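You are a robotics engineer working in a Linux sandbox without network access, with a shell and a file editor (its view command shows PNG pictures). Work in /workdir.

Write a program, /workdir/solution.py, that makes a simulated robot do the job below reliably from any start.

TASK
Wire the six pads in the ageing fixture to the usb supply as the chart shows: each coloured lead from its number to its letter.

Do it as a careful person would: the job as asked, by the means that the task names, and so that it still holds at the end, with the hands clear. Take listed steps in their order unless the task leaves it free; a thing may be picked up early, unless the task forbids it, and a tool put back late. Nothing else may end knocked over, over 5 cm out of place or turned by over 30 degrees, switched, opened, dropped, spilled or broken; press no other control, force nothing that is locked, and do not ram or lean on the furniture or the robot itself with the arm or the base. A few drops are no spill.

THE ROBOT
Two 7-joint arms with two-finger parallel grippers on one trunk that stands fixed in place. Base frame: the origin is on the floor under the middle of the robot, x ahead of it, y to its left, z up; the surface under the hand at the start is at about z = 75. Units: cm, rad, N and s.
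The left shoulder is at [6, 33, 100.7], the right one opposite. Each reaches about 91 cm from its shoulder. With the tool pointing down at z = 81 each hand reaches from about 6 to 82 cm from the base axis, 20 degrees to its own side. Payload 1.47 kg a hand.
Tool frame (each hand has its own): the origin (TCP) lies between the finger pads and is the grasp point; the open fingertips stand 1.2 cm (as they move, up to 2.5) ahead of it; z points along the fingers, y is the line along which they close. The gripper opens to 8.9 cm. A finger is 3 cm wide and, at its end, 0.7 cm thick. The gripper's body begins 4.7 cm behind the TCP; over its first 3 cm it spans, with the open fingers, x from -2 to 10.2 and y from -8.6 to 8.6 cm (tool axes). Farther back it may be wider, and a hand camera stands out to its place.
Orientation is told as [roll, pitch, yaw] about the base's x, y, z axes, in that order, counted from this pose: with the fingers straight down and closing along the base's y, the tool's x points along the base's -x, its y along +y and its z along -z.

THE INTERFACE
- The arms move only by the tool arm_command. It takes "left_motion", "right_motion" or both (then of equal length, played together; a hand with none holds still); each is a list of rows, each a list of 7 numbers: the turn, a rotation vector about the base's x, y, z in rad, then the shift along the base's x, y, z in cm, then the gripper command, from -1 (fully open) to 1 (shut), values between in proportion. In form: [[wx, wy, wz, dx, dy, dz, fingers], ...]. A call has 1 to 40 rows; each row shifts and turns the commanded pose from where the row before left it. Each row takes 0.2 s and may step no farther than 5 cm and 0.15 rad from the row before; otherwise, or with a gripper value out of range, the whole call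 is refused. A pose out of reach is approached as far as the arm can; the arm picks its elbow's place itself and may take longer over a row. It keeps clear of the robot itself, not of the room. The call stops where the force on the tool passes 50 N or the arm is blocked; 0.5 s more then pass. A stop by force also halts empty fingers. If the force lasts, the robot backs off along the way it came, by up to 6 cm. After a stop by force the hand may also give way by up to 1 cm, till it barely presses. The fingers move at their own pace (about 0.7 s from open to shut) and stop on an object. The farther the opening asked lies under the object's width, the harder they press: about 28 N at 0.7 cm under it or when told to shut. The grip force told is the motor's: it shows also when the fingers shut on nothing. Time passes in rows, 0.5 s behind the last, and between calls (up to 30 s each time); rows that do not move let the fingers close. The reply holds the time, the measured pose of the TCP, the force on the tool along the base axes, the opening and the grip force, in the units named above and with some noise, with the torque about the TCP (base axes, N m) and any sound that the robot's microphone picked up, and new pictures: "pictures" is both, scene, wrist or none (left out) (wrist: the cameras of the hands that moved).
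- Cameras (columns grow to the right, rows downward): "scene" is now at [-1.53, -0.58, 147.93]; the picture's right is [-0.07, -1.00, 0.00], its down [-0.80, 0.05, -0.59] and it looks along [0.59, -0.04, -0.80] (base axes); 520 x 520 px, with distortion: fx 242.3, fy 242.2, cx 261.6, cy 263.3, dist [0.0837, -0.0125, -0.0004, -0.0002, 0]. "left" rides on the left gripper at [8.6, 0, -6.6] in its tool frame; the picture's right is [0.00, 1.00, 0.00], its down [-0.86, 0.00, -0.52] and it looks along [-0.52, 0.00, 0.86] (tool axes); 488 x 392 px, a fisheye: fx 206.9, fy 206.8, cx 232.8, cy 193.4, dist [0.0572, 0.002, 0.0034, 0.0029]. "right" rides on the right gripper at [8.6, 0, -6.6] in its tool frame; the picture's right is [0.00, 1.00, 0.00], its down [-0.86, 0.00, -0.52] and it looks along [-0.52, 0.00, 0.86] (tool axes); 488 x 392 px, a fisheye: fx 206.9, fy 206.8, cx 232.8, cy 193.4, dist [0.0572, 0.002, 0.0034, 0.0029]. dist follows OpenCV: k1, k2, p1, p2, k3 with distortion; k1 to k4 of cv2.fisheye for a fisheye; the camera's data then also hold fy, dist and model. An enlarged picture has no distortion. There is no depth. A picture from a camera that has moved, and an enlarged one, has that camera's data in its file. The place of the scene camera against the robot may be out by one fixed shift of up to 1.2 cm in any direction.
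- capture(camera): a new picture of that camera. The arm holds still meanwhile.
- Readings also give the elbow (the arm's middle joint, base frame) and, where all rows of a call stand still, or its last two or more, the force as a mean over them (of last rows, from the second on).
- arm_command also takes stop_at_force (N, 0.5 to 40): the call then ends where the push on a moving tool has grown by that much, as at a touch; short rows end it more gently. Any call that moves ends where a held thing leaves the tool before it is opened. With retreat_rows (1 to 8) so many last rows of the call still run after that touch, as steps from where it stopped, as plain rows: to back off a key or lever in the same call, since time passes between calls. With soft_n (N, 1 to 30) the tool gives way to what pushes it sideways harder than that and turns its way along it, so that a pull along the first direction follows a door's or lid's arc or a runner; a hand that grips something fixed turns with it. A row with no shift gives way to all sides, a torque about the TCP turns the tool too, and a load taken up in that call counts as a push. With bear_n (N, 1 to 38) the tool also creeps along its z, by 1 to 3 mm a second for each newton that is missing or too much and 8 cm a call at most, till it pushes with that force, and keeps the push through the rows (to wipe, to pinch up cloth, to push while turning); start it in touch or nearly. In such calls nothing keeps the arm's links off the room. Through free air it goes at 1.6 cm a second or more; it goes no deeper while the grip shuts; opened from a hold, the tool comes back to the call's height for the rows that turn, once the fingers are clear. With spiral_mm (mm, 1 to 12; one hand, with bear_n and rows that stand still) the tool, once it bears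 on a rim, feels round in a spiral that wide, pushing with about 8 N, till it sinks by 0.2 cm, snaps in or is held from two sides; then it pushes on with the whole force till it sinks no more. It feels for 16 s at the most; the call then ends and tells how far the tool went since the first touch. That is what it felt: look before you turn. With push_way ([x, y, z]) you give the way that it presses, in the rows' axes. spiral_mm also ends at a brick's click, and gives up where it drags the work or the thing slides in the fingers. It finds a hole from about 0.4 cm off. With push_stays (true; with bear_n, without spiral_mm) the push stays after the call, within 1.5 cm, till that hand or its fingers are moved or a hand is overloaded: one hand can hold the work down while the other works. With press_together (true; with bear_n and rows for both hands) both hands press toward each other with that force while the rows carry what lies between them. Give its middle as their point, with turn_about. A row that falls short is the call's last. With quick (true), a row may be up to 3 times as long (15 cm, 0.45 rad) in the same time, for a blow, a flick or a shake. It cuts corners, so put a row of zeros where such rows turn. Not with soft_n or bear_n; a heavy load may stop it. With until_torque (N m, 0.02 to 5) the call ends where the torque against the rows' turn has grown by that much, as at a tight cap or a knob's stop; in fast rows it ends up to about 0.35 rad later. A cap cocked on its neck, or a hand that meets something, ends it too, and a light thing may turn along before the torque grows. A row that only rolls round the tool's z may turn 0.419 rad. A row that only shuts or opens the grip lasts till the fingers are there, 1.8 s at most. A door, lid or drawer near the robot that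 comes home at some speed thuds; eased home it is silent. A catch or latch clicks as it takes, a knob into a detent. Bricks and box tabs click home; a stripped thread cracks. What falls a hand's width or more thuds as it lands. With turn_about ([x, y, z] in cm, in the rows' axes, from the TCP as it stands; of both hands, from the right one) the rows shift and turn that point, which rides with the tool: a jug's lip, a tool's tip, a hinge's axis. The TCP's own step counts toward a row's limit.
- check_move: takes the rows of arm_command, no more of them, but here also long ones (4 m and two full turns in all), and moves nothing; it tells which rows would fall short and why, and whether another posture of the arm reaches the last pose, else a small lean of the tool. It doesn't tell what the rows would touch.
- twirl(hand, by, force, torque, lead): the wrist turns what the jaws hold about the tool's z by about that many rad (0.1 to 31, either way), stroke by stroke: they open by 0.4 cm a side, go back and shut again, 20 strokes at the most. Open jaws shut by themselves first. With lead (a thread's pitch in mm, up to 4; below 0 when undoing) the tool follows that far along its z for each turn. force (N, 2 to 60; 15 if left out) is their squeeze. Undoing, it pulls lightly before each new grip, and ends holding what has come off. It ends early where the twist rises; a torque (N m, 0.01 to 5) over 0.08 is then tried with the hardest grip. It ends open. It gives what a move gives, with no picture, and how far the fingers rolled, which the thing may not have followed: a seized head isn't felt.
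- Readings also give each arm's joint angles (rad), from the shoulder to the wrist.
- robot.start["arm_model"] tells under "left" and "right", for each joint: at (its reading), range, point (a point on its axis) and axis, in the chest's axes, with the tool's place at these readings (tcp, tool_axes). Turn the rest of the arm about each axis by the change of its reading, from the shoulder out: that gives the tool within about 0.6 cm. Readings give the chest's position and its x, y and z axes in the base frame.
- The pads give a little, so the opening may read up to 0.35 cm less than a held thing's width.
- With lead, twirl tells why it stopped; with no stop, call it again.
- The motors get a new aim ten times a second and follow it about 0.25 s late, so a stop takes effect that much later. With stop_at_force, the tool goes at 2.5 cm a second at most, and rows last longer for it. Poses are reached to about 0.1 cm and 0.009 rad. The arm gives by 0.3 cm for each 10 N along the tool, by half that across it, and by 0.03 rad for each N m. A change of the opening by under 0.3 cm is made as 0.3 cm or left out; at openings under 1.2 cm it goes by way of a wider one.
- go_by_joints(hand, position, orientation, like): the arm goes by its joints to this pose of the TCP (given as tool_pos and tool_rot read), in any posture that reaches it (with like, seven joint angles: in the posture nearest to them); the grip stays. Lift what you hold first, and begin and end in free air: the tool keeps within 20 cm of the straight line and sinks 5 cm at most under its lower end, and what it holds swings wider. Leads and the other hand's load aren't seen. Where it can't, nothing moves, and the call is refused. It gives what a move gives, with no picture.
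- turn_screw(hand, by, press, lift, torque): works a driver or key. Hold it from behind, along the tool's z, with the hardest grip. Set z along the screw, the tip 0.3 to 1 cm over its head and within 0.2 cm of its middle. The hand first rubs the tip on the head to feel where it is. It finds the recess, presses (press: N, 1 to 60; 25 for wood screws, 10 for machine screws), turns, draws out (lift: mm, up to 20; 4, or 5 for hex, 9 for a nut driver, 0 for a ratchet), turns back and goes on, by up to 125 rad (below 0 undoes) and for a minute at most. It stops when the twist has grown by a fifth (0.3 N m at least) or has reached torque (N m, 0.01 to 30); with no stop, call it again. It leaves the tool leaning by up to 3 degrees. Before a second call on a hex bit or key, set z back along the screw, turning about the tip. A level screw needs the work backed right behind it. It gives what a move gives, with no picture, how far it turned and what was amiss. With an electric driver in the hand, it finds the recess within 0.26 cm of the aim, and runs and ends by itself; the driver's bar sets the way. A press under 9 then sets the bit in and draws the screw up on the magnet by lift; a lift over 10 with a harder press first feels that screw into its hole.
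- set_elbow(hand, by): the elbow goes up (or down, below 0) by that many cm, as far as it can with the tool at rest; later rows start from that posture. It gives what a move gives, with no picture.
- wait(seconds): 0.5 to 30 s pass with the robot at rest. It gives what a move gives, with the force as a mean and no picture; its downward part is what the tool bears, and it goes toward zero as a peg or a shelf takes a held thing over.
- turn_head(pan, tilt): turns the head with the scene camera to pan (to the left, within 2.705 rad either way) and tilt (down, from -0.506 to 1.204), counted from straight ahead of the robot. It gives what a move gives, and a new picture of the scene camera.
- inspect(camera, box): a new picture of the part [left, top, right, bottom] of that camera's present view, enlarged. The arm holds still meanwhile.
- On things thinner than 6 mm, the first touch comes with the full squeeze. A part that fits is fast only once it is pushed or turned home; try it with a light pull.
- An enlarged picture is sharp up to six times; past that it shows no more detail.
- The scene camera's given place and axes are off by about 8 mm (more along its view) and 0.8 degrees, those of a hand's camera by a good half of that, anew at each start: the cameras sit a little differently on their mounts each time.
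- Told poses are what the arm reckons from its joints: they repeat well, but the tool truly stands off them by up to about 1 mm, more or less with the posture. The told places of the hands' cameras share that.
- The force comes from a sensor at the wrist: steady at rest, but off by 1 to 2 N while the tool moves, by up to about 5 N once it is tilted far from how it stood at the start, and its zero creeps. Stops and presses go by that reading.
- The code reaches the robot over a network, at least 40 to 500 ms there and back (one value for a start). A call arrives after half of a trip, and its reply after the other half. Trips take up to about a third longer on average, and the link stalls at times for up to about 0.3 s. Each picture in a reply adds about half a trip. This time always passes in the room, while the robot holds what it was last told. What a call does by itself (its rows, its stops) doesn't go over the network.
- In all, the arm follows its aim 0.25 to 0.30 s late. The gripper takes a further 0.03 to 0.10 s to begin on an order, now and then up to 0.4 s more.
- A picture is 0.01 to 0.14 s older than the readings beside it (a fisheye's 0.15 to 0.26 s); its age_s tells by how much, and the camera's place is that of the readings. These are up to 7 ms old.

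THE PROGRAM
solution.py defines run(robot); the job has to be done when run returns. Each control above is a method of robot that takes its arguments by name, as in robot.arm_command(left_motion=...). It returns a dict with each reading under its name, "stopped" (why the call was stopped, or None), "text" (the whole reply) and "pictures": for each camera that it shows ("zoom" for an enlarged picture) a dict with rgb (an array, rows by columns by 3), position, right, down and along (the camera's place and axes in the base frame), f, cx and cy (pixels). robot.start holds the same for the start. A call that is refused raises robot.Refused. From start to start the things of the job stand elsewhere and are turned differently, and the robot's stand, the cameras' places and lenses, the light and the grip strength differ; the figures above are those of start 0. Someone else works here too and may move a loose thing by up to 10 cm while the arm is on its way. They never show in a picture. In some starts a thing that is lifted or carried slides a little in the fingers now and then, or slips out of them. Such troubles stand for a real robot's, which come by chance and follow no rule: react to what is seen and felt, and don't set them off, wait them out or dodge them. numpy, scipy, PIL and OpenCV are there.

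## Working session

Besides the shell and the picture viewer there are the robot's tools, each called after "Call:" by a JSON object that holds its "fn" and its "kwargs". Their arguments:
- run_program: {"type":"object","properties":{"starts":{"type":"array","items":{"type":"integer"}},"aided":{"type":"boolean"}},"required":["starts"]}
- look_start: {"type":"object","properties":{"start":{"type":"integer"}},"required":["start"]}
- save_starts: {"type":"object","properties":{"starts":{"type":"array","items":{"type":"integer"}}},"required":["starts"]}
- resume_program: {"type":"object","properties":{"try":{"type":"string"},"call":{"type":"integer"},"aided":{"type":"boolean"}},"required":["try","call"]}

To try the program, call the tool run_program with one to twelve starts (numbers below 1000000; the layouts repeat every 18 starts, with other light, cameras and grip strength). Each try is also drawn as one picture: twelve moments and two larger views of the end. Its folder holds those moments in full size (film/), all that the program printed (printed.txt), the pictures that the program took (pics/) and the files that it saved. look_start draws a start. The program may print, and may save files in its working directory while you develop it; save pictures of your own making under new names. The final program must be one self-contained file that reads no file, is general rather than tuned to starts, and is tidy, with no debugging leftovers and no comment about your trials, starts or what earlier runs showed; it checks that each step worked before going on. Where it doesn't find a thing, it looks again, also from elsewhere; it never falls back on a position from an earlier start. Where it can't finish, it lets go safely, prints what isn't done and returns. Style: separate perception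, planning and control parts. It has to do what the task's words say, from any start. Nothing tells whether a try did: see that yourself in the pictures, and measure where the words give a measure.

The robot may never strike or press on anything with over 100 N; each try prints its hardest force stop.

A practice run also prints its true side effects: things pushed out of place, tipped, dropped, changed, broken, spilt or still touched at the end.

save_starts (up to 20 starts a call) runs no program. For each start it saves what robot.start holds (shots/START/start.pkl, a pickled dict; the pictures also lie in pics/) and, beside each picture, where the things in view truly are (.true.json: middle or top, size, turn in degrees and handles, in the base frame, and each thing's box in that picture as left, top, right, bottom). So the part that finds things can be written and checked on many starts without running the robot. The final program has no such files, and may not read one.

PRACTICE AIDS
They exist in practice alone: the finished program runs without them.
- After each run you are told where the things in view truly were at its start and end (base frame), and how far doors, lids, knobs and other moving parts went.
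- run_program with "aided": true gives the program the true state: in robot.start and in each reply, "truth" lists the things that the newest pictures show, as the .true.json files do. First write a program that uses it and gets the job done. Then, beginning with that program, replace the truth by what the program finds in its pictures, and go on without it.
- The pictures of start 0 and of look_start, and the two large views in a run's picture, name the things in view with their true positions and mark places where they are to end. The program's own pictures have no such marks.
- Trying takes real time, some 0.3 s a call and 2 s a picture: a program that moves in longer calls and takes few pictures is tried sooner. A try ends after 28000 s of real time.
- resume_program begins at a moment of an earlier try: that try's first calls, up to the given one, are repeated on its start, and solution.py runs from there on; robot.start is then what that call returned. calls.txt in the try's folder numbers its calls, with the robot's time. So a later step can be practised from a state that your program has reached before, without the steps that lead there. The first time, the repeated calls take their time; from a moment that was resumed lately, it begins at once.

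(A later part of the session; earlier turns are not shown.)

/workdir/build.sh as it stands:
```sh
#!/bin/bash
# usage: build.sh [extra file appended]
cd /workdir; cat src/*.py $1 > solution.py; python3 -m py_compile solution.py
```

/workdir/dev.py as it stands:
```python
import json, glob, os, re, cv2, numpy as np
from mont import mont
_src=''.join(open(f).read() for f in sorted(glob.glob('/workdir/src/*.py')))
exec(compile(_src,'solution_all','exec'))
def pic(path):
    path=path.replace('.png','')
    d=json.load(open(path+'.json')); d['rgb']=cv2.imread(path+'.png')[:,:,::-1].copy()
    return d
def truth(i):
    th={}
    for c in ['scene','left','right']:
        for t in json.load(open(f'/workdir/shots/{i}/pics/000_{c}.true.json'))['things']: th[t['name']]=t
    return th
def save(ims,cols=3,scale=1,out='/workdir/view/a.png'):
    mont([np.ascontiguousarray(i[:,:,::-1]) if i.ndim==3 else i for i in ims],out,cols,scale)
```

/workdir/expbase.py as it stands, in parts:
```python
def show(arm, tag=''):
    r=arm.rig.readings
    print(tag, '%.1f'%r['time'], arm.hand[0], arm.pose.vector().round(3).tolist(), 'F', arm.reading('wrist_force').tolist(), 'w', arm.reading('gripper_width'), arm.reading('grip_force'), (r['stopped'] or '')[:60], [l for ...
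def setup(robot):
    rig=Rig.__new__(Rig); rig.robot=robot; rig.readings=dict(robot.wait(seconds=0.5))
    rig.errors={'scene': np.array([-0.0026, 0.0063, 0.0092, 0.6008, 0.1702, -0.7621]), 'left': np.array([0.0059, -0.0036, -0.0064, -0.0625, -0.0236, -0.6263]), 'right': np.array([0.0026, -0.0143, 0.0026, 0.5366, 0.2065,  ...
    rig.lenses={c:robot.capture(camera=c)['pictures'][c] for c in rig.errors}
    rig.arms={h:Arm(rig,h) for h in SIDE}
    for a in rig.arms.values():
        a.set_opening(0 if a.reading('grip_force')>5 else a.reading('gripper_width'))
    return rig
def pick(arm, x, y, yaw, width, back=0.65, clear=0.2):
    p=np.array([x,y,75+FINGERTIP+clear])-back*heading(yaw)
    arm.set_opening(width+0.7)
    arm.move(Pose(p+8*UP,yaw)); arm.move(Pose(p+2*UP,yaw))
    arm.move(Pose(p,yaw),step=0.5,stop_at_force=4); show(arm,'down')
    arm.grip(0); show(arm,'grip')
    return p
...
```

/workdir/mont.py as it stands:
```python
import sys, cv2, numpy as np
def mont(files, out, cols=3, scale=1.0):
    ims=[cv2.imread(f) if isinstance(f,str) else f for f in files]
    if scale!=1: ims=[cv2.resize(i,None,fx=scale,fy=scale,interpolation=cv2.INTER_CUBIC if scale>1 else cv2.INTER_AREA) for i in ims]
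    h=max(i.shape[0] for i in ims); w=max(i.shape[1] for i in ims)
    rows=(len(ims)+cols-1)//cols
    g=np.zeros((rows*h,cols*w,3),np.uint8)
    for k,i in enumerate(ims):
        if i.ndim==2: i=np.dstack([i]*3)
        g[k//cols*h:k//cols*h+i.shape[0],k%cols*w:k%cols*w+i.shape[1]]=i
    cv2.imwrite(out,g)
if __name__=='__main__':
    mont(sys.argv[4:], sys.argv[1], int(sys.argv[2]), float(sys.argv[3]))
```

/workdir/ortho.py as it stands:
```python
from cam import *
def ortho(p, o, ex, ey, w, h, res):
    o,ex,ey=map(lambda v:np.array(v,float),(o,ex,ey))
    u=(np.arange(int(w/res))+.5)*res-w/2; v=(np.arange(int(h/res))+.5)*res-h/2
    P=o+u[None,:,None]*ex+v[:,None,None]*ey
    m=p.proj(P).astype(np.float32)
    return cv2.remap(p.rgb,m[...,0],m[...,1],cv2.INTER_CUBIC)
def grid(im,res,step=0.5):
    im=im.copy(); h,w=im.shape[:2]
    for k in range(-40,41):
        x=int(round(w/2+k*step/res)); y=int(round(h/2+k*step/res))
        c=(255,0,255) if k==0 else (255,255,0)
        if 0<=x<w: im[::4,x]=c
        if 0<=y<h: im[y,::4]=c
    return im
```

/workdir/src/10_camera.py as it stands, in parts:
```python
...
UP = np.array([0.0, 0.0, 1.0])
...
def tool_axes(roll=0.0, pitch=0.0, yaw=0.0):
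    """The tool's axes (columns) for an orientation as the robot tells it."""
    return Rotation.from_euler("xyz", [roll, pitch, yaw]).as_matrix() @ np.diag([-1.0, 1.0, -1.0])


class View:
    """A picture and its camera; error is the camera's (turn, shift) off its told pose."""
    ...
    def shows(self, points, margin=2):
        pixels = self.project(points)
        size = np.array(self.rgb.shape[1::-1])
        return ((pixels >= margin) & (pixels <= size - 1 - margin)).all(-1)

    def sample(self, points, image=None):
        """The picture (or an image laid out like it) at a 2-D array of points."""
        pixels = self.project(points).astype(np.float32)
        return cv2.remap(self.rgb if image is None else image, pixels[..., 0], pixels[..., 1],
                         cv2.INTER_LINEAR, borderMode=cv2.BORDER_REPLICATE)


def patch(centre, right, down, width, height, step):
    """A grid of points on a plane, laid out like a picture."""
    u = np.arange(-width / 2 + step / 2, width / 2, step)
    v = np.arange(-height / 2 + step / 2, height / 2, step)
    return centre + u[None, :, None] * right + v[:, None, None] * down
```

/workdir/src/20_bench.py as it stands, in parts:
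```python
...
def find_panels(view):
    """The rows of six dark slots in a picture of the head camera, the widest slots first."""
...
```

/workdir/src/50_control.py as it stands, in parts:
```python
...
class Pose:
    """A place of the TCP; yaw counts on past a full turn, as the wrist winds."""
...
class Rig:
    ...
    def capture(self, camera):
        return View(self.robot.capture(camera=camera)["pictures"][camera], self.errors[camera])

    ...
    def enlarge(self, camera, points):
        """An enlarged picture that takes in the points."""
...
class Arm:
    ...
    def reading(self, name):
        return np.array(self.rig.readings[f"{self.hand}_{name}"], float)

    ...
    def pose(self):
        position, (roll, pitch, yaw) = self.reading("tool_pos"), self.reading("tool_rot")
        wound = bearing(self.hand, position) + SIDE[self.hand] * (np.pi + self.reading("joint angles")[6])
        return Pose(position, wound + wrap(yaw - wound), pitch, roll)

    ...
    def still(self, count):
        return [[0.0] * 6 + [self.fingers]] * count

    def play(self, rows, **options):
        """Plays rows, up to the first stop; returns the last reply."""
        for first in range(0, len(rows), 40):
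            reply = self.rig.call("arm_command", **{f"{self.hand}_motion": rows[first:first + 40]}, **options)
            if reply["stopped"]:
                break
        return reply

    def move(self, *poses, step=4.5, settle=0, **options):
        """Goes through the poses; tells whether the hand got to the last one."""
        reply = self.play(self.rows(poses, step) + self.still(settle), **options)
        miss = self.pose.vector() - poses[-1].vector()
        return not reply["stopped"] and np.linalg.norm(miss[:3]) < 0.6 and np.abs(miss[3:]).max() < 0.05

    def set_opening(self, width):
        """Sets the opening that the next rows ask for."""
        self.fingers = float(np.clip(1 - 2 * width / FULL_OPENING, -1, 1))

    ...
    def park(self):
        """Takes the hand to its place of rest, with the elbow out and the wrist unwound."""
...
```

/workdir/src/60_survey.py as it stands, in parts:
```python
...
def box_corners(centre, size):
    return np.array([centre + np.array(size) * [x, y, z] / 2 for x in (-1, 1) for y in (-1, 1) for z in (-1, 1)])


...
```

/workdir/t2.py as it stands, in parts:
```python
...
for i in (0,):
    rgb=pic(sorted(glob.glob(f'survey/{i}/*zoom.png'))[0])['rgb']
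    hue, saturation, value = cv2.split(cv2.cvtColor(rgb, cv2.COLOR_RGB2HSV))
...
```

View /workdir/start0/pics/000_scene.png

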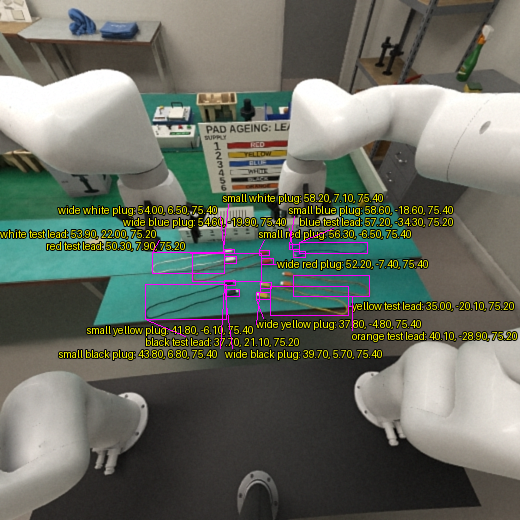

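```bash
cd /workdir && cat > t3.py <<'EOF'
from dev import *
import sys
def top(i,step=0.1,c=None):
    zs=sorted(glob.glob(f'survey/{i}/*zoom.png'))
    v=View(pic(zs[0])); ps=find_panels(v)
    mid=(ps[0].centre+ps[1].centre)/2
    P=patch(np.array([mid[0]-15,mid[1],75.5]),np.array([0,-1.,0]),np.array([-1.,0,0]),84,42,step)
    out=v.sample(P)
    for z in zs[1:]:
        w=View(pic(z)); m=w.shows(P); out[m]=w.sample(P)[m]
    return out
if __name__=='__main__':
    ims=[top(int(i)) for i in sys.argv[1:]]
    save(ims,2,1)
EOF
rm -f view/a.png; python3 t3.py 0 1 3 4 5 7; python3 -c "
from dev import *
for z in sorted(glob.glob('survey/0/*zoom.png')):
    p=pic(z); print(p['rgb'].shape,p['f'])
"
```

```text
(520, 520, 3) 558.8
(520, 520, 3) 974.8
(520, 520, 3) 974.8
```

View /workdir/view/a.png

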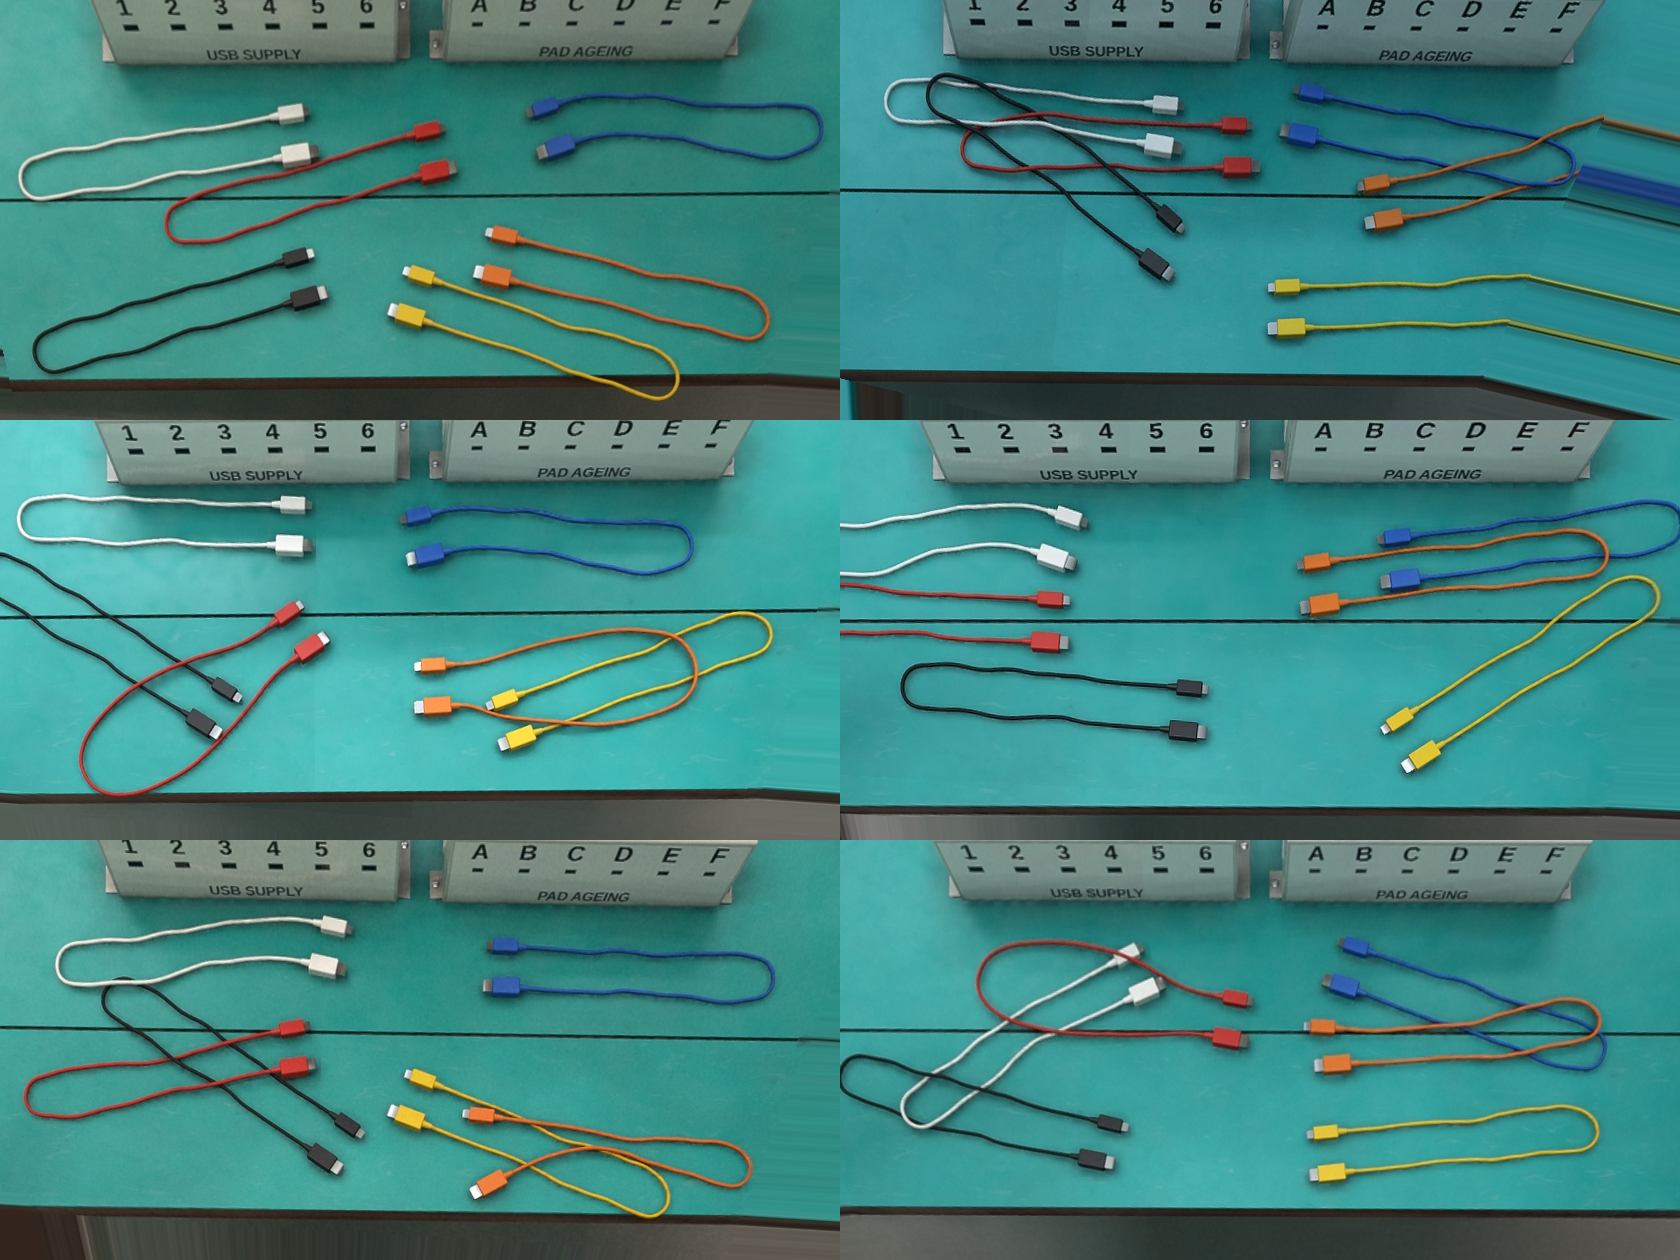

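```bash
cd /workdir && cat > exp3.py <<'EOF'
def run(robot):
    rig=setup(robot); L,R=rig.arms['left'],rig.arms['right']
    p=pick(L,37.8,-4.8,np.radians(72),1.6)
    L.move(Pose(p+5*UP,np.radians(72)),step=1.5)
    rig.enlarge('left', box_corners(p+5*UP-2.1*UP,(5,5,2)))
    y=10.5245+6.75
    L.move(Pose(np.array([54,y,84]),0))
    tip=np.array([1.95+1.0,0,-(p[2]-75.45)])
    for dy,dz,pitch,yaw in ((0,0.3,0,0),(0.3,-0.3,0,0),(0,-0.45,0,0),(0,0,0.14,0),(0,0,-0.14,0),(0,0.15,0.25,0),(0,0,0,0.1)):
        Rm=Rotation.from_euler('xyz',[0,pitch,yaw]).as_matrix()
        at=np.array([63.504,y+dy,79.21+dz])-Rm@tip
        L.move(Pose(at-[2,0,0],yaw,pitch))
        for i in range(2): L.move(Pose(at-[0.3,0,0],yaw,pitch),step=1,settle=1)
        show(L,'at %s'%str((dy,dz,pitch,yaw)))
        r=L.play(L.still(5),bear_n=18,spiral_mm=6,push_way=[1,0,0]); show(L,'  ')
        print('   ',(L.pose.position-at).round(2),[l for l in r['text'].split('\n') if not l.startswith(('left_','right_','chest','head ','time'))])
        rig.enlarge('left', box_corners(np.array([62,y,79.2]),(5,3,2)))
        L.play([[0,0,0,-0.3,0,0,1]]*12+L.still(2)); show(L,'  out')
EOF
cat expbase.py exp3.py > /tmp/e.py && ./build.sh /tmp/e.py
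```

```text
(no output)
```

Call:
{"fn": "resume_program", "kwargs": {"try": "009_start0", "call": 32}}

```text
start 0: the program ran to its end; ended at 222 s after 53 calls; force stops 0; side effects: bi yellow lead wide is still touched; picture: runs/011_start0/film.png
truly, at the start (base frame, cm): red test lead middle [50.3, 7.9, 75.2]; wide red plug middle [52.2, -7.4, 75.4], turned -168.0 degrees; small red plug middle [56.3, -6.5, 75.4], turned -168.0 degrees; yellow test lead middle [35.0, -20.1, 75.2]; wide yellow plug middle [37.8, -4.8, 75.4], turned -18.0 degrees; small yellow plug middle [41.8, -6.1, 75.4], turned -18.0 degrees; blue test lead middle [57.2, -34.3, 75.2]; wide blue plug middle [54.6, -19.9, 75.4], turned 18.0 degrees; small blue plug middle [58.6, -18.6, 75.4], turned 18.0 degrees; white test lead middle [53.9, 22.0, 75.2]; wide white plug middle [54.0, 6.5, 75.4], turned -172.0 degrees; small white plug middle [58.2, 7.1, 75.4], turned -172.0 degrees; black test lead middle [37.7, 21.1, 75.2]; wide black plug middle [39.7, 5.7, 75.4], turned -165.0 degrees; small black plug middle [43.8, 6.8, 75.4], turned -165.0 degrees; orange test lead middle [40.1, -28.9, 75.2]
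truly, at the end (base frame, cm): red test lead middle [50.3, 7.9, 75.2]; wide red plug middle [52.2, -7.4, 75.4], turned -168.0 degrees; small red plug middle [56.3, -6.5, 75.4], turned -168.0 degrees; yellow test lead middle [40.2, 11.1, 76.3]; wide yellow plug middle [57.9, 17.0, 79.6], turned -83.0 degrees; small yellow plug middle [45.6, -7.2, 75.4], turned -143.0 degrees; blue test lead middle [57.2, -34.3, 75.2]; wide blue plug middle [54.6, -19.9, 75.4], turned 18.0 degrees; small blue plug middle [58.6, -18.6, 75.4], turned 18.0 degrees; white test lead middle [53.9, 22.0, 75.2]; wide white plug middle [54.0, 6.5, 75.4], turned -172.0 degrees; small white plug middle [58.2, 7.1, 75.4], turned -172.0 degrees; black test lead middle [37.7, 21.1, 75.2]; wide black plug middle [39.7, 5.7, 75.4], turned -165.0 degrees; small black plug middle [43.8, 6.8, 75.4], turned -165.0 degrees; orange test lead middle [40.1, -28.9, 75.2]
 turn about the tool's z of: [0.175, -6.283]", 'the left tool went since the first touch: [1.11, -0.04, 0.79]', 'heard: snap', 'stopped in row 5 (left hand): it sank and bears again, or is held from two sides; the commanded pose is now the measured one']
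  out 131.4 l [58.19, 17.15, 81.62, 0.016, 0.11, 0.002] F [0.0, 0.5, -0.5] w 1.63 27.1  ['heard: pop']
at (0, 0, 0.14, 0) 136.4 l [60.59, 17.31, 81.95, 0.0, 0.143, 0.0] F [0.0, 0.5, -0.6] w 1.63 27.6  []
   154.2 l [61.37, 17.39, 81.92, -0.04, 0.163, -0.017] F [-2.8, -5.4, -12.2] w 1.63 27.5  []
    [0.47 0.12 0.04] ["left joints allow a turn about the tool's z of: [0.175, -6.283]", 'the left tool went since the first touch: [0.16, 0.13, 0.01]']
  out 158.7 l [58.38, 17.78, 82.95, -0.043, 0.138, -0.005] F [0.3, 0.6, -0.3] w 1.63 27.9  []
at (0, 0, -0.14, 0) 163.5 l [59.95, 17.21, 81.08, 0.007, -0.143, -0.002] F [0.1, -0.3, -0.2] w 1.63 27.4  []
   174.1 l [60.73, 17.13, 81.8, 0.021, -0.031, 0.01] F [-2.8, 0.6, 1.1] w 1.63 28.0 stopped in row 5 (left hand): it sank and bears again, or is []
    [ 0.47 -0.14  0.74] ["left joints allow a turn about the tool's z of: [0.873, -6.283]", 'the left tool went since the first touch: [0.45, -0.02, 0.88]', 'stopped in row 5 (left hand): it sank and bears again, or is held from two sides; the commanded pose is now the measured one']
  out 178.6 l [57.21, 17.13, 81.73, 0.021, -0.033, 0.009] F [0.3, 0.1, 0.0] w 1.63 28.4  []
at (0, 0.15, 0.25, 0) 183.3 l [60.93, 17.27, 82.3, -0.001, 0.255, -0.002] F [0.2, 0.9, -0.3] w 1.63 27.4  []
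   201.1 l [61.71, 17.56, 82.55, -0.091, 0.276, -0.035] F [-6.1, 0.3, 0.5] w 1.63 28.2  []
    [0.5  0.29 0.25] ["left joints allow a turn about the tool's z of: [0.175, -6.283]", 'the left tool went since the first touch: [0.16, 0.28, 0.16]']
  out 205.6 l [58.45, 17.6, 82.71, -0.091, 0.26, -0.026] F [0.9, 1.1, -0.1] w 1.63 28.2  []
at (0, 0, 0, 0.1) 210.6 l [60.34, 17.06, 81.52, 0.0, 0.0, 0.103] F [0.3, 0.2, -0.3] w 1.63 28.0  []
   217.4 l [61.1, 16.83, 82.14, 0.03, 0.078, 0.122] F [-2.1, 0.6, 0.5] w 1.63 28.2 stopped in row 5 (left hand): it sank and bears again, or is []
    [ 0.53 -0.15  0.65] ["left joints allow a turn about the tool's z of: [0.349, -6.283]", 'the left tool went since the first touch: [0.44, -0.12, 0.68]', 'stopped in row 5 (left hand): it sank and bears again, or is held from two sides; the commanded pose is now the measured one']
  out 222.0 l [57.65, 16.83, 82.09, 0.03, 0.075, 0.12] F [0.6, 0.5, -0.2] w 1.63 27.4  []
```

```bash
cd /workdir && head -16 runs/011_start0/printed.txt | cut -c1-260; rm -f view/a.png; python3 mont.py view/a.png 4 0.75 runs/011_start0/pics/*zoom.png
```

```text
down 69.4 l [37.66, -5.46, 77.73, -0.002, 0.002, 1.252] F [0.1, 0.2, -0.1] w 2.24 0.0  []
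grip 71.1 l [37.64, -5.48, 77.76, -0.002, 0.002, 1.252] F [0.0, 0.2, 0.0] w 1.63 28.1  []
at (0, 0.3, 0, 0) 81.6 l [60.36, 17.22, 81.79, 0.002, 0.0, 0.0] F [0.1, 0.3, -0.3] w 1.63 27.8  []
   88.2 l [61.49, 17.2, 81.92, 0.005, 0.163, 0.003] F [-2.3, 0.9, 0.5] w 1.63 27.8 stopped in row 5 (left hand): it sank and bears again, or is []
    [ 0.94 -0.07  0.13] ["left joints allow a turn about the tool's z of: [0.175, -6.283]", 'the left tool went since the first touch: [0.72, 0.01, 0.33]', 'stopped in row 5 (left hand): it sank and bears again, or is held from two sides; the commanded pose is
  out 92.7 l [57.93, 17.2, 81.88, 0.003, 0.164, 0.003] F [0.5, 0.5, -0.4] w 1.63 27.8  []
at (0.3, -0.3, 0, 0) 97.2 l [60.3, 17.54, 81.2, 0.0, -0.003, 0.004] F [0.1, 0.0, -0.2] w 1.63 27.8  []
   107.6 l [61.1, 17.14, 81.57, 0.021, 0.033, 0.011] F [0.3, 0.2, -0.9] w 1.63 27.2 stopped in row 5 (left hand): it sank and bears again, or is []
    [ 0.55 -0.43  0.38] ["left joints allow a turn about the tool's z of: [0.175, -6.283]", 'the left tool went since the first touch: [0.52, -0.36, 0.54]', 'stopped in row 5 (left hand): it sank and bears again, or is held from two sides; the commanded pose i
  out 112.2 l [57.49, 17.15, 81.57, 0.021, 0.033, 0.011] F [0.2, 0.2, -0.4] w 1.63 27.6  []
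at (0, -0.45, 0, 0) 116.3 l [60.27, 17.3, 81.03, -0.007, 0.003, 0.0] F [0.1, 0.0, -0.2] w 1.63 28.4  []
   126.8 l [61.74, 17.17, 81.7, 0.016, 0.103, 0.002] F [-1.0, 0.5, -1.2] w 1.63 28.7 stopped in row 5 (left hand): it sank and bears again, or is ['heard: snap']
    [ 1.19 -0.1   0.66] ["left joints allow a turn about the tool's z of: [0.175, -6.283]", 'the left tool went since the first touch: [1.11, -0.04, 0.79]', 'heard: snap', 'stopped in row 5 (left hand): it sank and bears again, or is held from two sides; the c
  out 131.4 l [58.19, 17.15, 81.62, 0.016, 0.11, 0.002] F [0.0, 0.5, -0.5] w 1.63 27.1  ['heard: pop']
at (0, 0, 0.14, 0) 136.4 l [60.59, 17.31, 81.95, 0.0, 0.143, 0.0] F [0.0, 0.5, -0.6] w 1.63 27.6  []
   154.2 l [61.37, 17.39, 81.92, -0.04, 0.163, -0.017] F [-2.8, -5.4, -12.2] w 1.63 27.5  []
```

View /workdir/view/a.png

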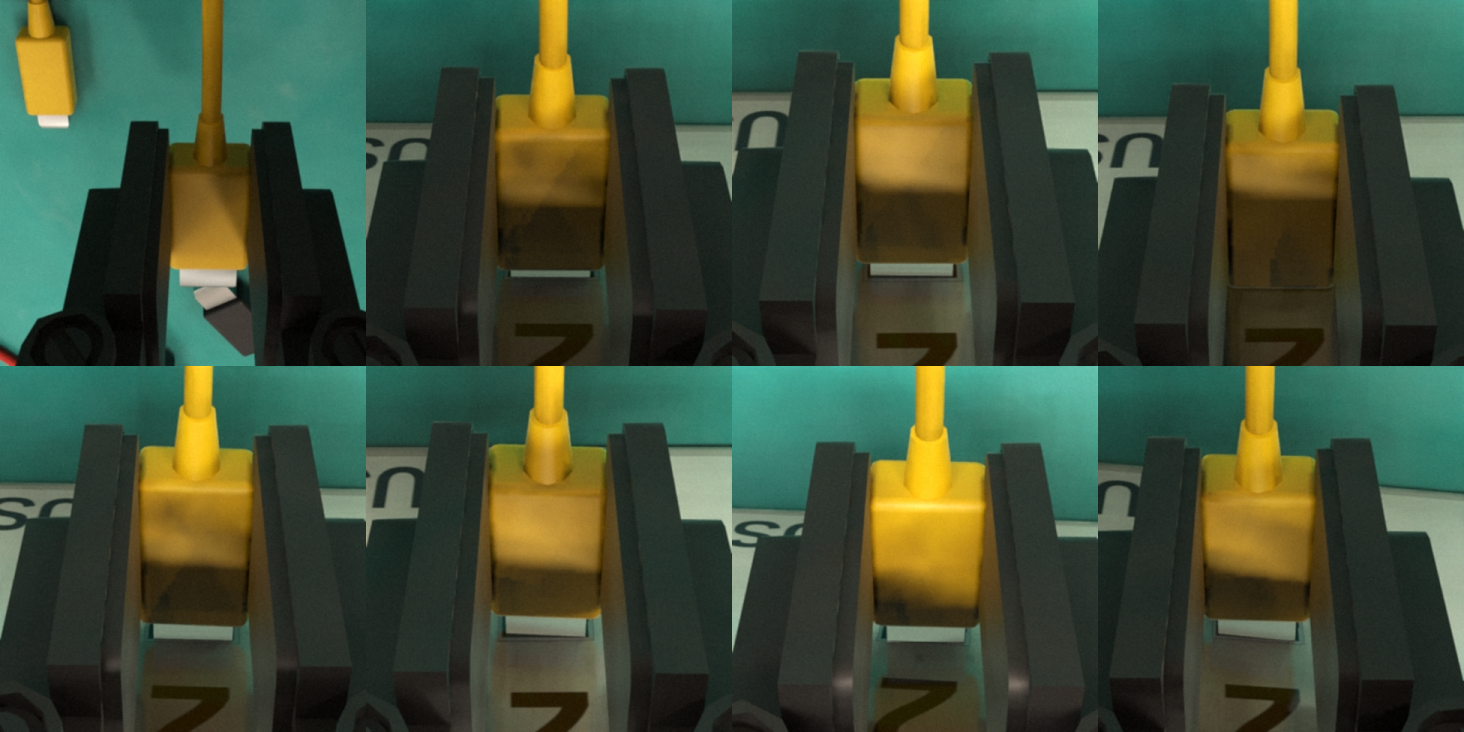

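```bash
cd /workdir
sed -n 3,32p runs/010_start0/printed.txt | cut -c1-130
cat > exp4.py <<'EOF'
def tipof(arm,lever): 
    p=arm.pose; return p.position+Rotation.from_euler('xyz',[p.roll,p.pitch,p.yaw]).as_matrix()@lever
def run(robot):
    rig=setup(robot); L,R=rig.arms['left'],rig.arms['right']
    R.set_opening(2.2)
    R.move(Pose(np.array([45,-12,100.]),0,-1.0)); 
    rig.enlarge('scene', box_corners(np.array([40,-12,103.]),(16,24,16)))
    R.move(Pose(np.array([50,-22,92.]),-1.57,0)); rig.capture('right')
    R.park()
    p=pick(L,37.8,-4.8,np.radians(72),1.6,clear=0.42)
    L.move(Pose(p+5*UP,np.radians(72)),step=1.5)
    y=10.5245+6.75; face=63.504
    L.move(Pose(np.array([54,y,84]),0))
    tip=np.array([1.95+1.0,0,-(p[2]-75.45)])
    for dy,dz,pitch,yaw in ((0,1,0,0),(0,0,0,0),(0,0.15,0,0),(0,-0.15,0,0),(0,0.25,0,0),(0,-0.25,0,0),(0.2,0,0,0),(0,0,0.1,0),(0,0,-0.1,0),(0,1,0,0)):
        Rm=Rotation.from_euler('xyz',[0,pitch,yaw]).as_matrix()
        at=np.array([face,y+dy,79.21+dz])-Rm@tip
        L.move(Pose(at-[1,0,0],yaw,pitch))
        for i in range(2): L.move(Pose(at-[0.4,0,0],yaw,pitch),step=1,settle=1)
        s='%s'%str((dy,dz,pitch,yaw))
        for f in (2.5,) if dz==1 else (2.5,5,12):
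            r=L.play([[0,0,0,0.1,0,0,1]]*25+L.still(2),stop_at_force=f)
            s+=' | %s F%s %s'%((tipof(L,tip)-[face,y,79.21]).round(2),L.reading('wrist_force'),'SNAP' if 'snap' in r['text'] else '')
            if 'snap' in r['text']: break
        print(s)
        if dz==1: print(r['stopped'])
        L.play([[0,0,0,-0.3,0,0,1]]*(4 if dz==1 else 10)+L.still(2))
EOF
cat expbase.py exp4.py > /tmp/e.py && ./build.sh /tmp/e.py
```

```text
 89.7 l [60.21, 8.29, 81.41, 0.003, 0.0, 0.002] F [0.0, 0.4, -0.1] w 1.63 28.2  []
 91.1 l [60.29, 8.3, 81.51, 0.003, 0.0, 0.002] F [0.0, 0.3, -0.4] w 1.63 27.9  []
 93.7 l [60.44, 8.28, 81.52, 0.003, 0.0, 0.002] F [0.0, 0.2, -0.1] w 1.63 27.4  []
 95.5 l [60.61, 8.29, 81.59, 0.002, 0.0, 0.0] F [-1.5, -1.0, 2.1] w 1.63 28.1  []
 97.4 l [60.69, 8.26, 81.58, 0.003, 0.002, 0.002] F [-3.8, 0.3, 3.6] w 1.63 28.3  []
 99.2 l [60.77, 8.27, 81.62, -0.003, 0.007, 0.0] F [-7.4, 0.4, 5.1] w 1.63 27.8  []
 101.0 l [60.91, 8.23, 81.65, -0.003, 0.008, 0.0] F [-9.0, 0.7, 5.0] w 1.63 27.2  []
 102.8 l [60.98, 8.22, 81.61, -0.002, 0.012, 0.0] F [-11.4, 1.5, 6.2] w 1.63 27.2  []
 104.6 l [61.04, 8.22, 81.64, -0.002, 0.014, 0.0] F [-13.5, 2.4, 7.4] w 1.63 27.6  []
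 106.5 l [61.46, 8.24, 81.61, -0.004, 0.011, -0.0] F [-9.6, 1.2, 5.7] w 1.63 27.8  ['heard: snap']
 109.0 l [61.45, 8.24, 81.6, -0.005, 0.005, 0.0] F [-4.8, -0.2, 4.0] w 1.63 28.0  []
 110.9 l [61.44, 8.25, 81.59, -0.007, 0.001, -0.002] F [-0.7, -2.3, 1.9] w 1.63 28.3  []
 112.7 l [61.42, 8.26, 81.58, -0.009, -0.004, -0.002] F [4.0, -3.9, -0.1] w 1.63 27.8  []
 114.5 l [61.38, 8.27, 81.57, -0.009, -0.007, 0.0] F [7.0, -3.8, -1.1] w 1.63 28.2  []
 116.3 l [61.29, 8.3, 81.58, -0.011, -0.007, -0.002] F [8.7, -4.5, -1.6] w 1.63 28.3  []
 118.1 l [61.1, 8.33, 81.59, -0.011, -0.009, -0.002] F [8.8, -4.7, -1.6] w 1.63 27.8  []
 119.9 l [60.48, 8.36, 81.47, -0.005, 0.004, 0.0] F [0.0, 0.1, -0.2] w 1.63 27.6  ['heard: pop']
 121.8 l [60.26, 8.33, 81.55, -0.005, 0.004, 0.0] F [0.1, 0.1, -0.3] w 1.63 28.0  []
 123.6 l [60.14, 8.38, 81.54, -0.005, 0.002, -0.0] F [0.2, 0.2, -0.3] w 1.63 28.3  []
 125.5 l [59.89, 8.33, 81.52, -0.005, 0.004, 0.0] F [0.1, 0.2, -0.2] w 1.63 27.4  []
 127.3 l [59.63, 8.34, 81.49, -0.005, 0.004, 0.0] F [0.3, 0.3, -0.2] w 1.63 27.9  []
 129.1 l [59.51, 8.36, 81.49, -0.005, 0.004, -0.0] F [0.1, 0.3, -0.2] w 1.63 27.8  []
 130.9 l [59.24, 8.27, 81.5, -0.005, 0.004, -0.0] F [0.2, 0.2, -0.3] w 1.63 28.2  []
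 132.7 l [59.08, 8.29, 81.49, -0.005, 0.004, -0.0] F [0.2, 0.3, -0.3] w 1.63 27.9  []
```

Call:
{"fn": "resume_program", "kwargs": {"try": "009_start0", "call": 32}}

```text
start 0: the program ran to its end; ended at 225 s after 81 calls; force stops 0; side effects: bi yellow lead wide is still touched; picture: runs/012_start0/film.png
truly, at the start (base frame, cm): red test lead middle [50.3, 7.9, 75.2]; wide red plug middle [52.2, -7.4, 75.4], turned -168.0 degrees; small red plug middle [56.3, -6.5, 75.4], turned -168.0 degrees; yellow test lead middle [35.0, -20.1, 75.2]; wide yellow plug middle [37.8, -4.8, 75.4], turned -18.0 degrees; small yellow plug middle [41.8, -6.1, 75.4], turned -18.0 degrees; blue test lead middle [57.2, -34.3, 75.2]; wide blue plug middle [54.6, -19.9, 75.4], turned 18.0 degrees; small blue plug middle [58.6, -18.6, 75.4], turned 18.0 degrees; white test lead middle [53.9, 22.0, 75.2]; wide white plug middle [54.0, 6.5, 75.4], turned -172.0 degrees; small white plug middle [58.2, 7.1, 75.4], turned -172.0 degrees; black test lead middle [37.7, 21.1, 75.2]; wide black plug middle [39.7, 5.7, 75.4], turned -165.0 degrees; small black plug middle [43.8, 6.8, 75.4], turned -165.0 degrees; orange test lead middle [40.1, -28.9, 75.2]
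truly, at the end (base frame, cm): red test lead middle [50.3, 7.9, 75.2]; wide red plug middle [52.2, -7.4, 75.4], turned -168.0 degrees; small red plug middle [56.3, -6.5, 75.4], turned -168.0 degrees; yellow test lead middle [41.3, 11.4, 76.3]; wide yellow plug middle [60.1, 17.3, 80.2], turned -90.0 degrees; small yellow plug middle [45.7, -7.3, 75.4], turned -140.0 degrees; blue test lead middle [57.2, -34.3, 75.2]; wide blue plug middle [54.6, -19.9, 75.4], turned 18.0 degrees; small blue plug middle [58.6, -18.6, 75.4], turned 18.0 degrees; white test lead middle [53.9, 22.0, 75.2]; wide white plug middle [54.0, 6.5, 75.4], turned -172.0 degrees; small white plug middle [58.2, 7.1, 75.4], turned -172.0 degrees; black test lead middle [37.7, 21.1, 75.2]; wide black plug middle [39.7, 5.7, 75.4], turned -165.0 degrees; small black plug middle [43.8, 6.8, 75.4], turned -165.0 degrees; orange test lead middle [40.1, -28.9, 75.2]
down 82.2 l [37.64, -5.42, 77.95, -0.002, 0.0, 1.257] F [0.0, 0.2, 0.0] w 2.28 0.1  []
grip 83.8 l [37.63, -5.41, 77.97, -0.002, 0.0, 1.257] F [0.1, 0.2, 0.1] w 1.63 28.5  []
(0, 1, 0, 0) | [0.04 0.11 1.02] F[-0.5  0.1 -0.2] 
stopped in row 7 (left hand): the force on the tool changed by as much as was asked; the commanded pose now lies on the row's line, as far along as the tool got
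(0, 0, 0, 0) | [ 0.1   0.05 -0.02] F[-0.5 -0.1  0.1]  | [ 0.18  0.01 -0.03] F[-0.9  0.   0.4]  | [ 0.5  -0.05 -0.02] F[-0.2 -1.6 -0.6] 
(0, 0.15, 0, 0) | [0.11 0.03 0.06] F[-0.6  0.2 -1. ]  | [ 0.26 -0.02  0.08] F[-2.   0.3 -0.4]  | [ 0.52 -0.06  0.08] F[-1.5  0.2 -1.2] 
(0, -0.15, 0, 0) | [ 0.12  0.01 -0.02] F[-0.4  0.   1.8]  | [ 0.24 -0.04 -0.02] F[-2.6  0.6  2.5]  | [ 0.52 -0.06 -0.01] F[-2.1  0.6  2.9] 
(0, 0.25, 0, 0) | [0.06 0.01 0.04] F[-1.1  0.3 -1.7]  | [ 0.29 -0.04  0.05] F[-1.3 -0.2 -3. ]  | [ 0.57 -0.02  0.07] F[-0.6 -0.2 -3.5] 
(0, -0.25, 0, 0) | [ 0.12 -0.06 -0.24] F[-0.7  0.3  0.2]  | [ 0.12 -0.09 -0.3 ] F[-0.2  0.3 -0.2]  | [ 0.12 -0.06 -0.3 ] F[-0.8  0.3 -0.2] 
(0.2, 0, 0, 0) | [0.11 0.19 0.02] F[-0.2  0.2 -0.1]  | [ 0.11  0.18 -0.02] F[-0.1  0.  -0.3]  | [ 0.11  0.16 -0.04] F[-1.   0.5 -0.5] 
(0, 0, 0.1, 0) | [0.12 0.06 0.13] F[-0.1  0.6 -0.1]  | [0.25 0.01 0.12] F[-0.8  0.7  0.4]  | [ 0.42 -0.02  0.11] F[-1.9  0.8  1.9] 
(0, 0, -0.1, 0) | [ 0.19  0.05 -0.02] F[ 0.2 -0.1 -0.2]  | [ 0.19  0.05 -0.02] F[ 0.3  0.  -0.1]  | [ 0.19  0.05 -0.02] F[0.3 0.  0. ] 
(0, 1, 0, 0) | [0.14 0.02 1.03] F[-0.3  0.3 -0.4] 
stopped in row 8 (left hand): the force on the tool changed by as much as was asked; the commanded pose now lies on the row's line, as far along as the tool got
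```

```bash
cd /workdir && ls runs/012_start0/pics | tail -8; rm -f view/a.png; python3 mont.py view/a.png 2 1.3 $(ls runs/012_start0/pics/*.png | tail -2)
```

```text
045_left.json
045_left.png
046_right.json
046_right.png
049_zoom.json
049_zoom.png
052_right.json
052_right.png
```

View /workdir/view/a.png

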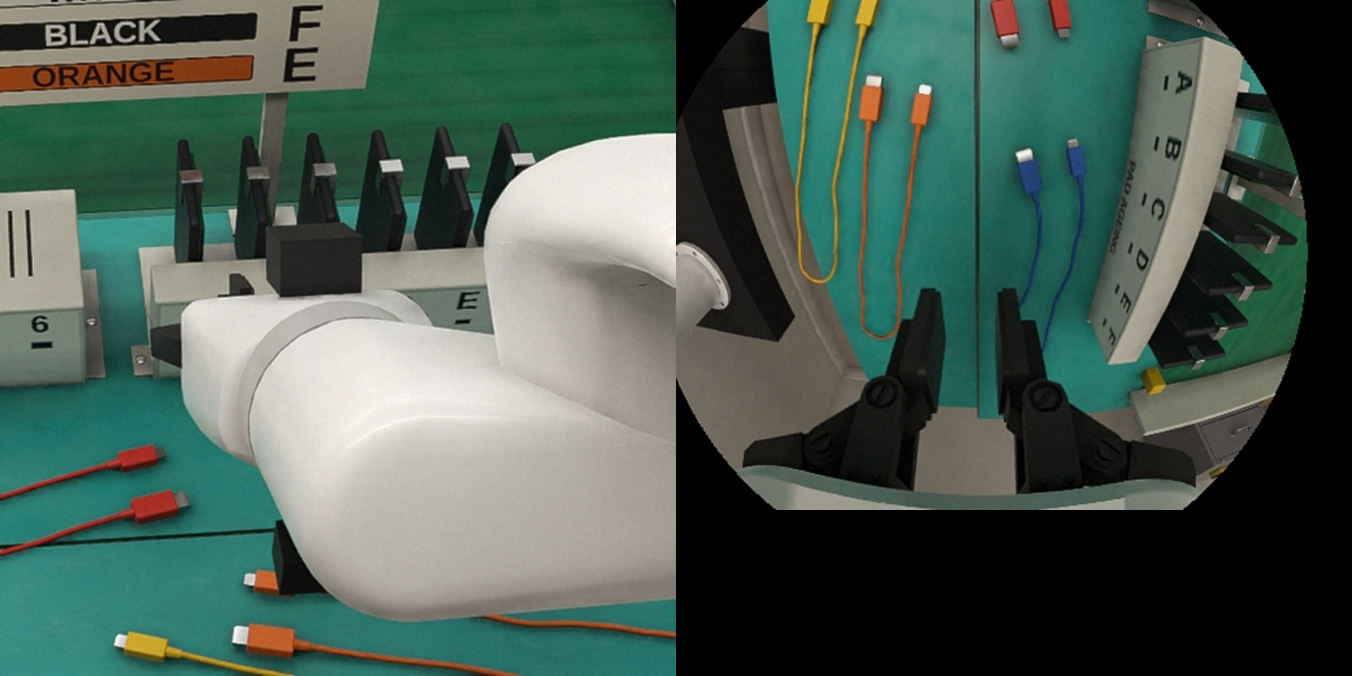

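```bash
cd /workdir && cat > t4.py <<'EOF'
from dev import *
from ortho import grid
v=View(pic('runs/012_start0/pics/052_right'),np.array([0.0026, -0.0143, 0.0026, 0.5366, 0.2065, 1.2833]))
ax=tool_axes(0,0,-1.57); tcp=np.array([50,-22,92.])
P=patch(tcp+1.5*ax[:,0]-2*ax[:,2],ax[:,1],ax[:,2],20,12,0.025)
im=np.clip(v.sample(P)*2.0,0,255).astype(np.uint8)
save([grid(im,0.025,1.0)],1,1)
EOF
rm -f view/a.png; python3 t4.py
```

```text
(no output)
```

View /workdir/view/a.png

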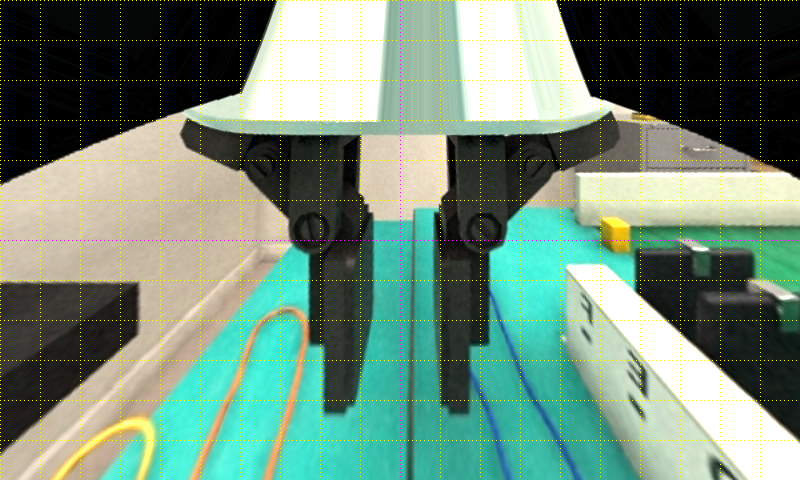

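```bash
cd /workdir
cat > t5.py <<'EOF'
from dev import *
st={}
near=[]
for i in range(18):
    th=truth(i)
    zs=sorted(glob.glob(f'survey/{i}/*zoom.png'))
    v=View(pic(zs[0])); ps=find_panels(v)
    row=[]
    for cam,rgb in [('s',pic(zs[1])['rgb']),('s',pic(zs[2])['rgb']),('l',pic(f'shots/{i}/pics/000_left')['rgb']),('r',pic(f'shots/{i}/pics/000_right')['rgb'])]:
        h,s,val=cv2.split(cv2.cvtColor(rgb.astype(np.float32)/255,cv2.COLOR_RGB2HSV))
        tab=(h>150)&(h<200)&(s>0.4)&(val>0.2)
        warm=((h<80)|(h>330))&(s>0.55)&(val>0.4); warm=cv2.erode(np.uint8(warm),np.ones((3,3)))>0
        hh=(h[warm]+30)%360-30
        pk=[np.median(hh[(hh>a)&(hh<b)]) if ((hh>a)&(hh<b)).sum()>8 else np.nan for a,b in((-30,11),(11,36),(36,80))]
        bl=cv2.erode(np.uint8((h>205)&(h<260)&(s>0.5)),np.ones((3,3)))>0
        row.append('%s t%.0f/%.2f/%.2f %.0f %.0f %.0f %.0f'%(cam,np.median(h[tab]),np.median(s[tab]),np.median(val[tab]),*pk,np.median(h[bl]) if bl.any() else 0))
    print(i,' | '.join(row[1:]), '| gap', [round(ps[k].centre[0]-th[n]['centre'][0],1) for k,n in ((0,'small white plug'),(1,'small blue plug')) if n in th])
EOF
python3 t5.py 2>/dev/null
```

```text
0 s t173/0.64/0.51 3 22 46 218 | l t167/0.55/0.53 4 29 43 217 | r t171/0.59/0.46 4 21 44 219 | gap [np.float64(5.7), np.float64(5.6)]
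1 s t183/0.69/0.53 1 25 55 218 | l t181/0.64/0.57 2 24 52 218 | r t182/0.62/0.72 1 22 51 219 | gap [np.float64(3.6), np.float64(1.9)]
2 s t178/0.63/0.63 1 23 50 218 | l t176/0.59/0.58 2 30 48 217 | r t179/0.64/0.55 2 22 51 219 | gap [np.float64(4.7), np.float64(4.8)]
3 s t177/0.63/0.65 2 22 50 218 | l t184/0.63/0.56 0 24 51 220 | r t177/0.62/0.57 2 22 48 220 | gap [np.float64(2.8), np.float64(4.3)]
4 s t180/0.66/0.58 nan 23 51 218 | l t181/0.64/0.58 2 23 50 219 | r t181/0.64/0.49 1 22 49 220 | gap [np.float64(4.3), np.float64(6.3)]
5 s t174/0.63/0.56 nan 21 46 218 | l t179/0.60/0.56 2 23 47 219 | r t179/0.63/0.51 1 22 49 219 | gap [np.float64(2.6), np.float64(3.8)]
6 s t177/0.71/0.59 nan 23 50 218 | l t175/0.62/0.62 3 24 49 218 | r t176/0.63/0.51 3 22 48 219 | gap [np.float64(4.0), np.float64(3.6)]
7 s t178/0.65/0.56 2 23 49 219 | l t181/0.65/0.62 2 24 54 219 | r t179/0.64/0.47 1 22 50 219 | gap [np.float64(5.5), np.float64(4.3)]
8 s t174/0.62/0.45 3 22 47 219 | l t174/0.60/0.69 4 32 49 218 | r t174/0.63/0.49 3 21 46 219 | gap [np.float64(2.9), np.float64(2.7)]
9 s t183/0.67/0.62 nan 23 52 219 | l t183/0.66/0.65 1 23 52 220 | r t181/0.63/0.60 0 22 50 220 | gap [np.float64(1.9), np.float64(2.9)]
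10 s t177/0.61/0.60 2 23 48 219 | l t175/0.62/0.46 3 23 48 218 | r t177/0.63/0.51 2 22 49 218 | gap [np.float64(6.0), np.float64(4.8)]
11 s t177/0.68/0.58 nan 22 48 218 | l t179/0.61/0.56 2 31 49 219 | r t179/0.63/0.55 2 22 49 219 | gap [np.float64(4.9), np.float64(5.9)]
12 s t181/0.63/0.62 1 21 47 218 | l t184/0.63/0.64 1 22 50 220 | r t182/0.62/0.60 0 21 48 220 | gap [np.float64(1.3), np.float64(2.6)]
13 s t174/0.67/0.60 3 22 48 218 | l t176/0.60/0.66 3 32 50 217 | r t174/0.61/0.49 4 22 48 218 | gap [np.float64(6.8), np.float64(7.5)]
14 s t178/0.65/0.59 2 22 48 219 | l t180/0.64/0.56 1 30 50 217 | r t179/0.64/0.51 2 22 48 218 | gap [np.float64(4.9), np.float64(5.9)]
15 s t176/0.60/0.66 3 22 50 218 | l t177/0.59/0.74 3 24 51 218 | r t173/0.59/0.57 4 22 46 218 | gap [np.float64(4.2), np.float64(2.8)]
16 s t183/0.67/0.55 1 23 50 220 | l t182/0.63/0.56 1 24 51 218 | r t181/0.62/0.53 1 21 48 219 | gap [np.float64(6.3), np.float64(7.9)]
17 s t175/0.61/0.60 nan 21 47 219 | l t173/0.61/0.56 3 22 47 218 | r t173/0.62/0.51 4 22 47 218 | gap [np.float64(3.1), np.float64(4.1)]
```

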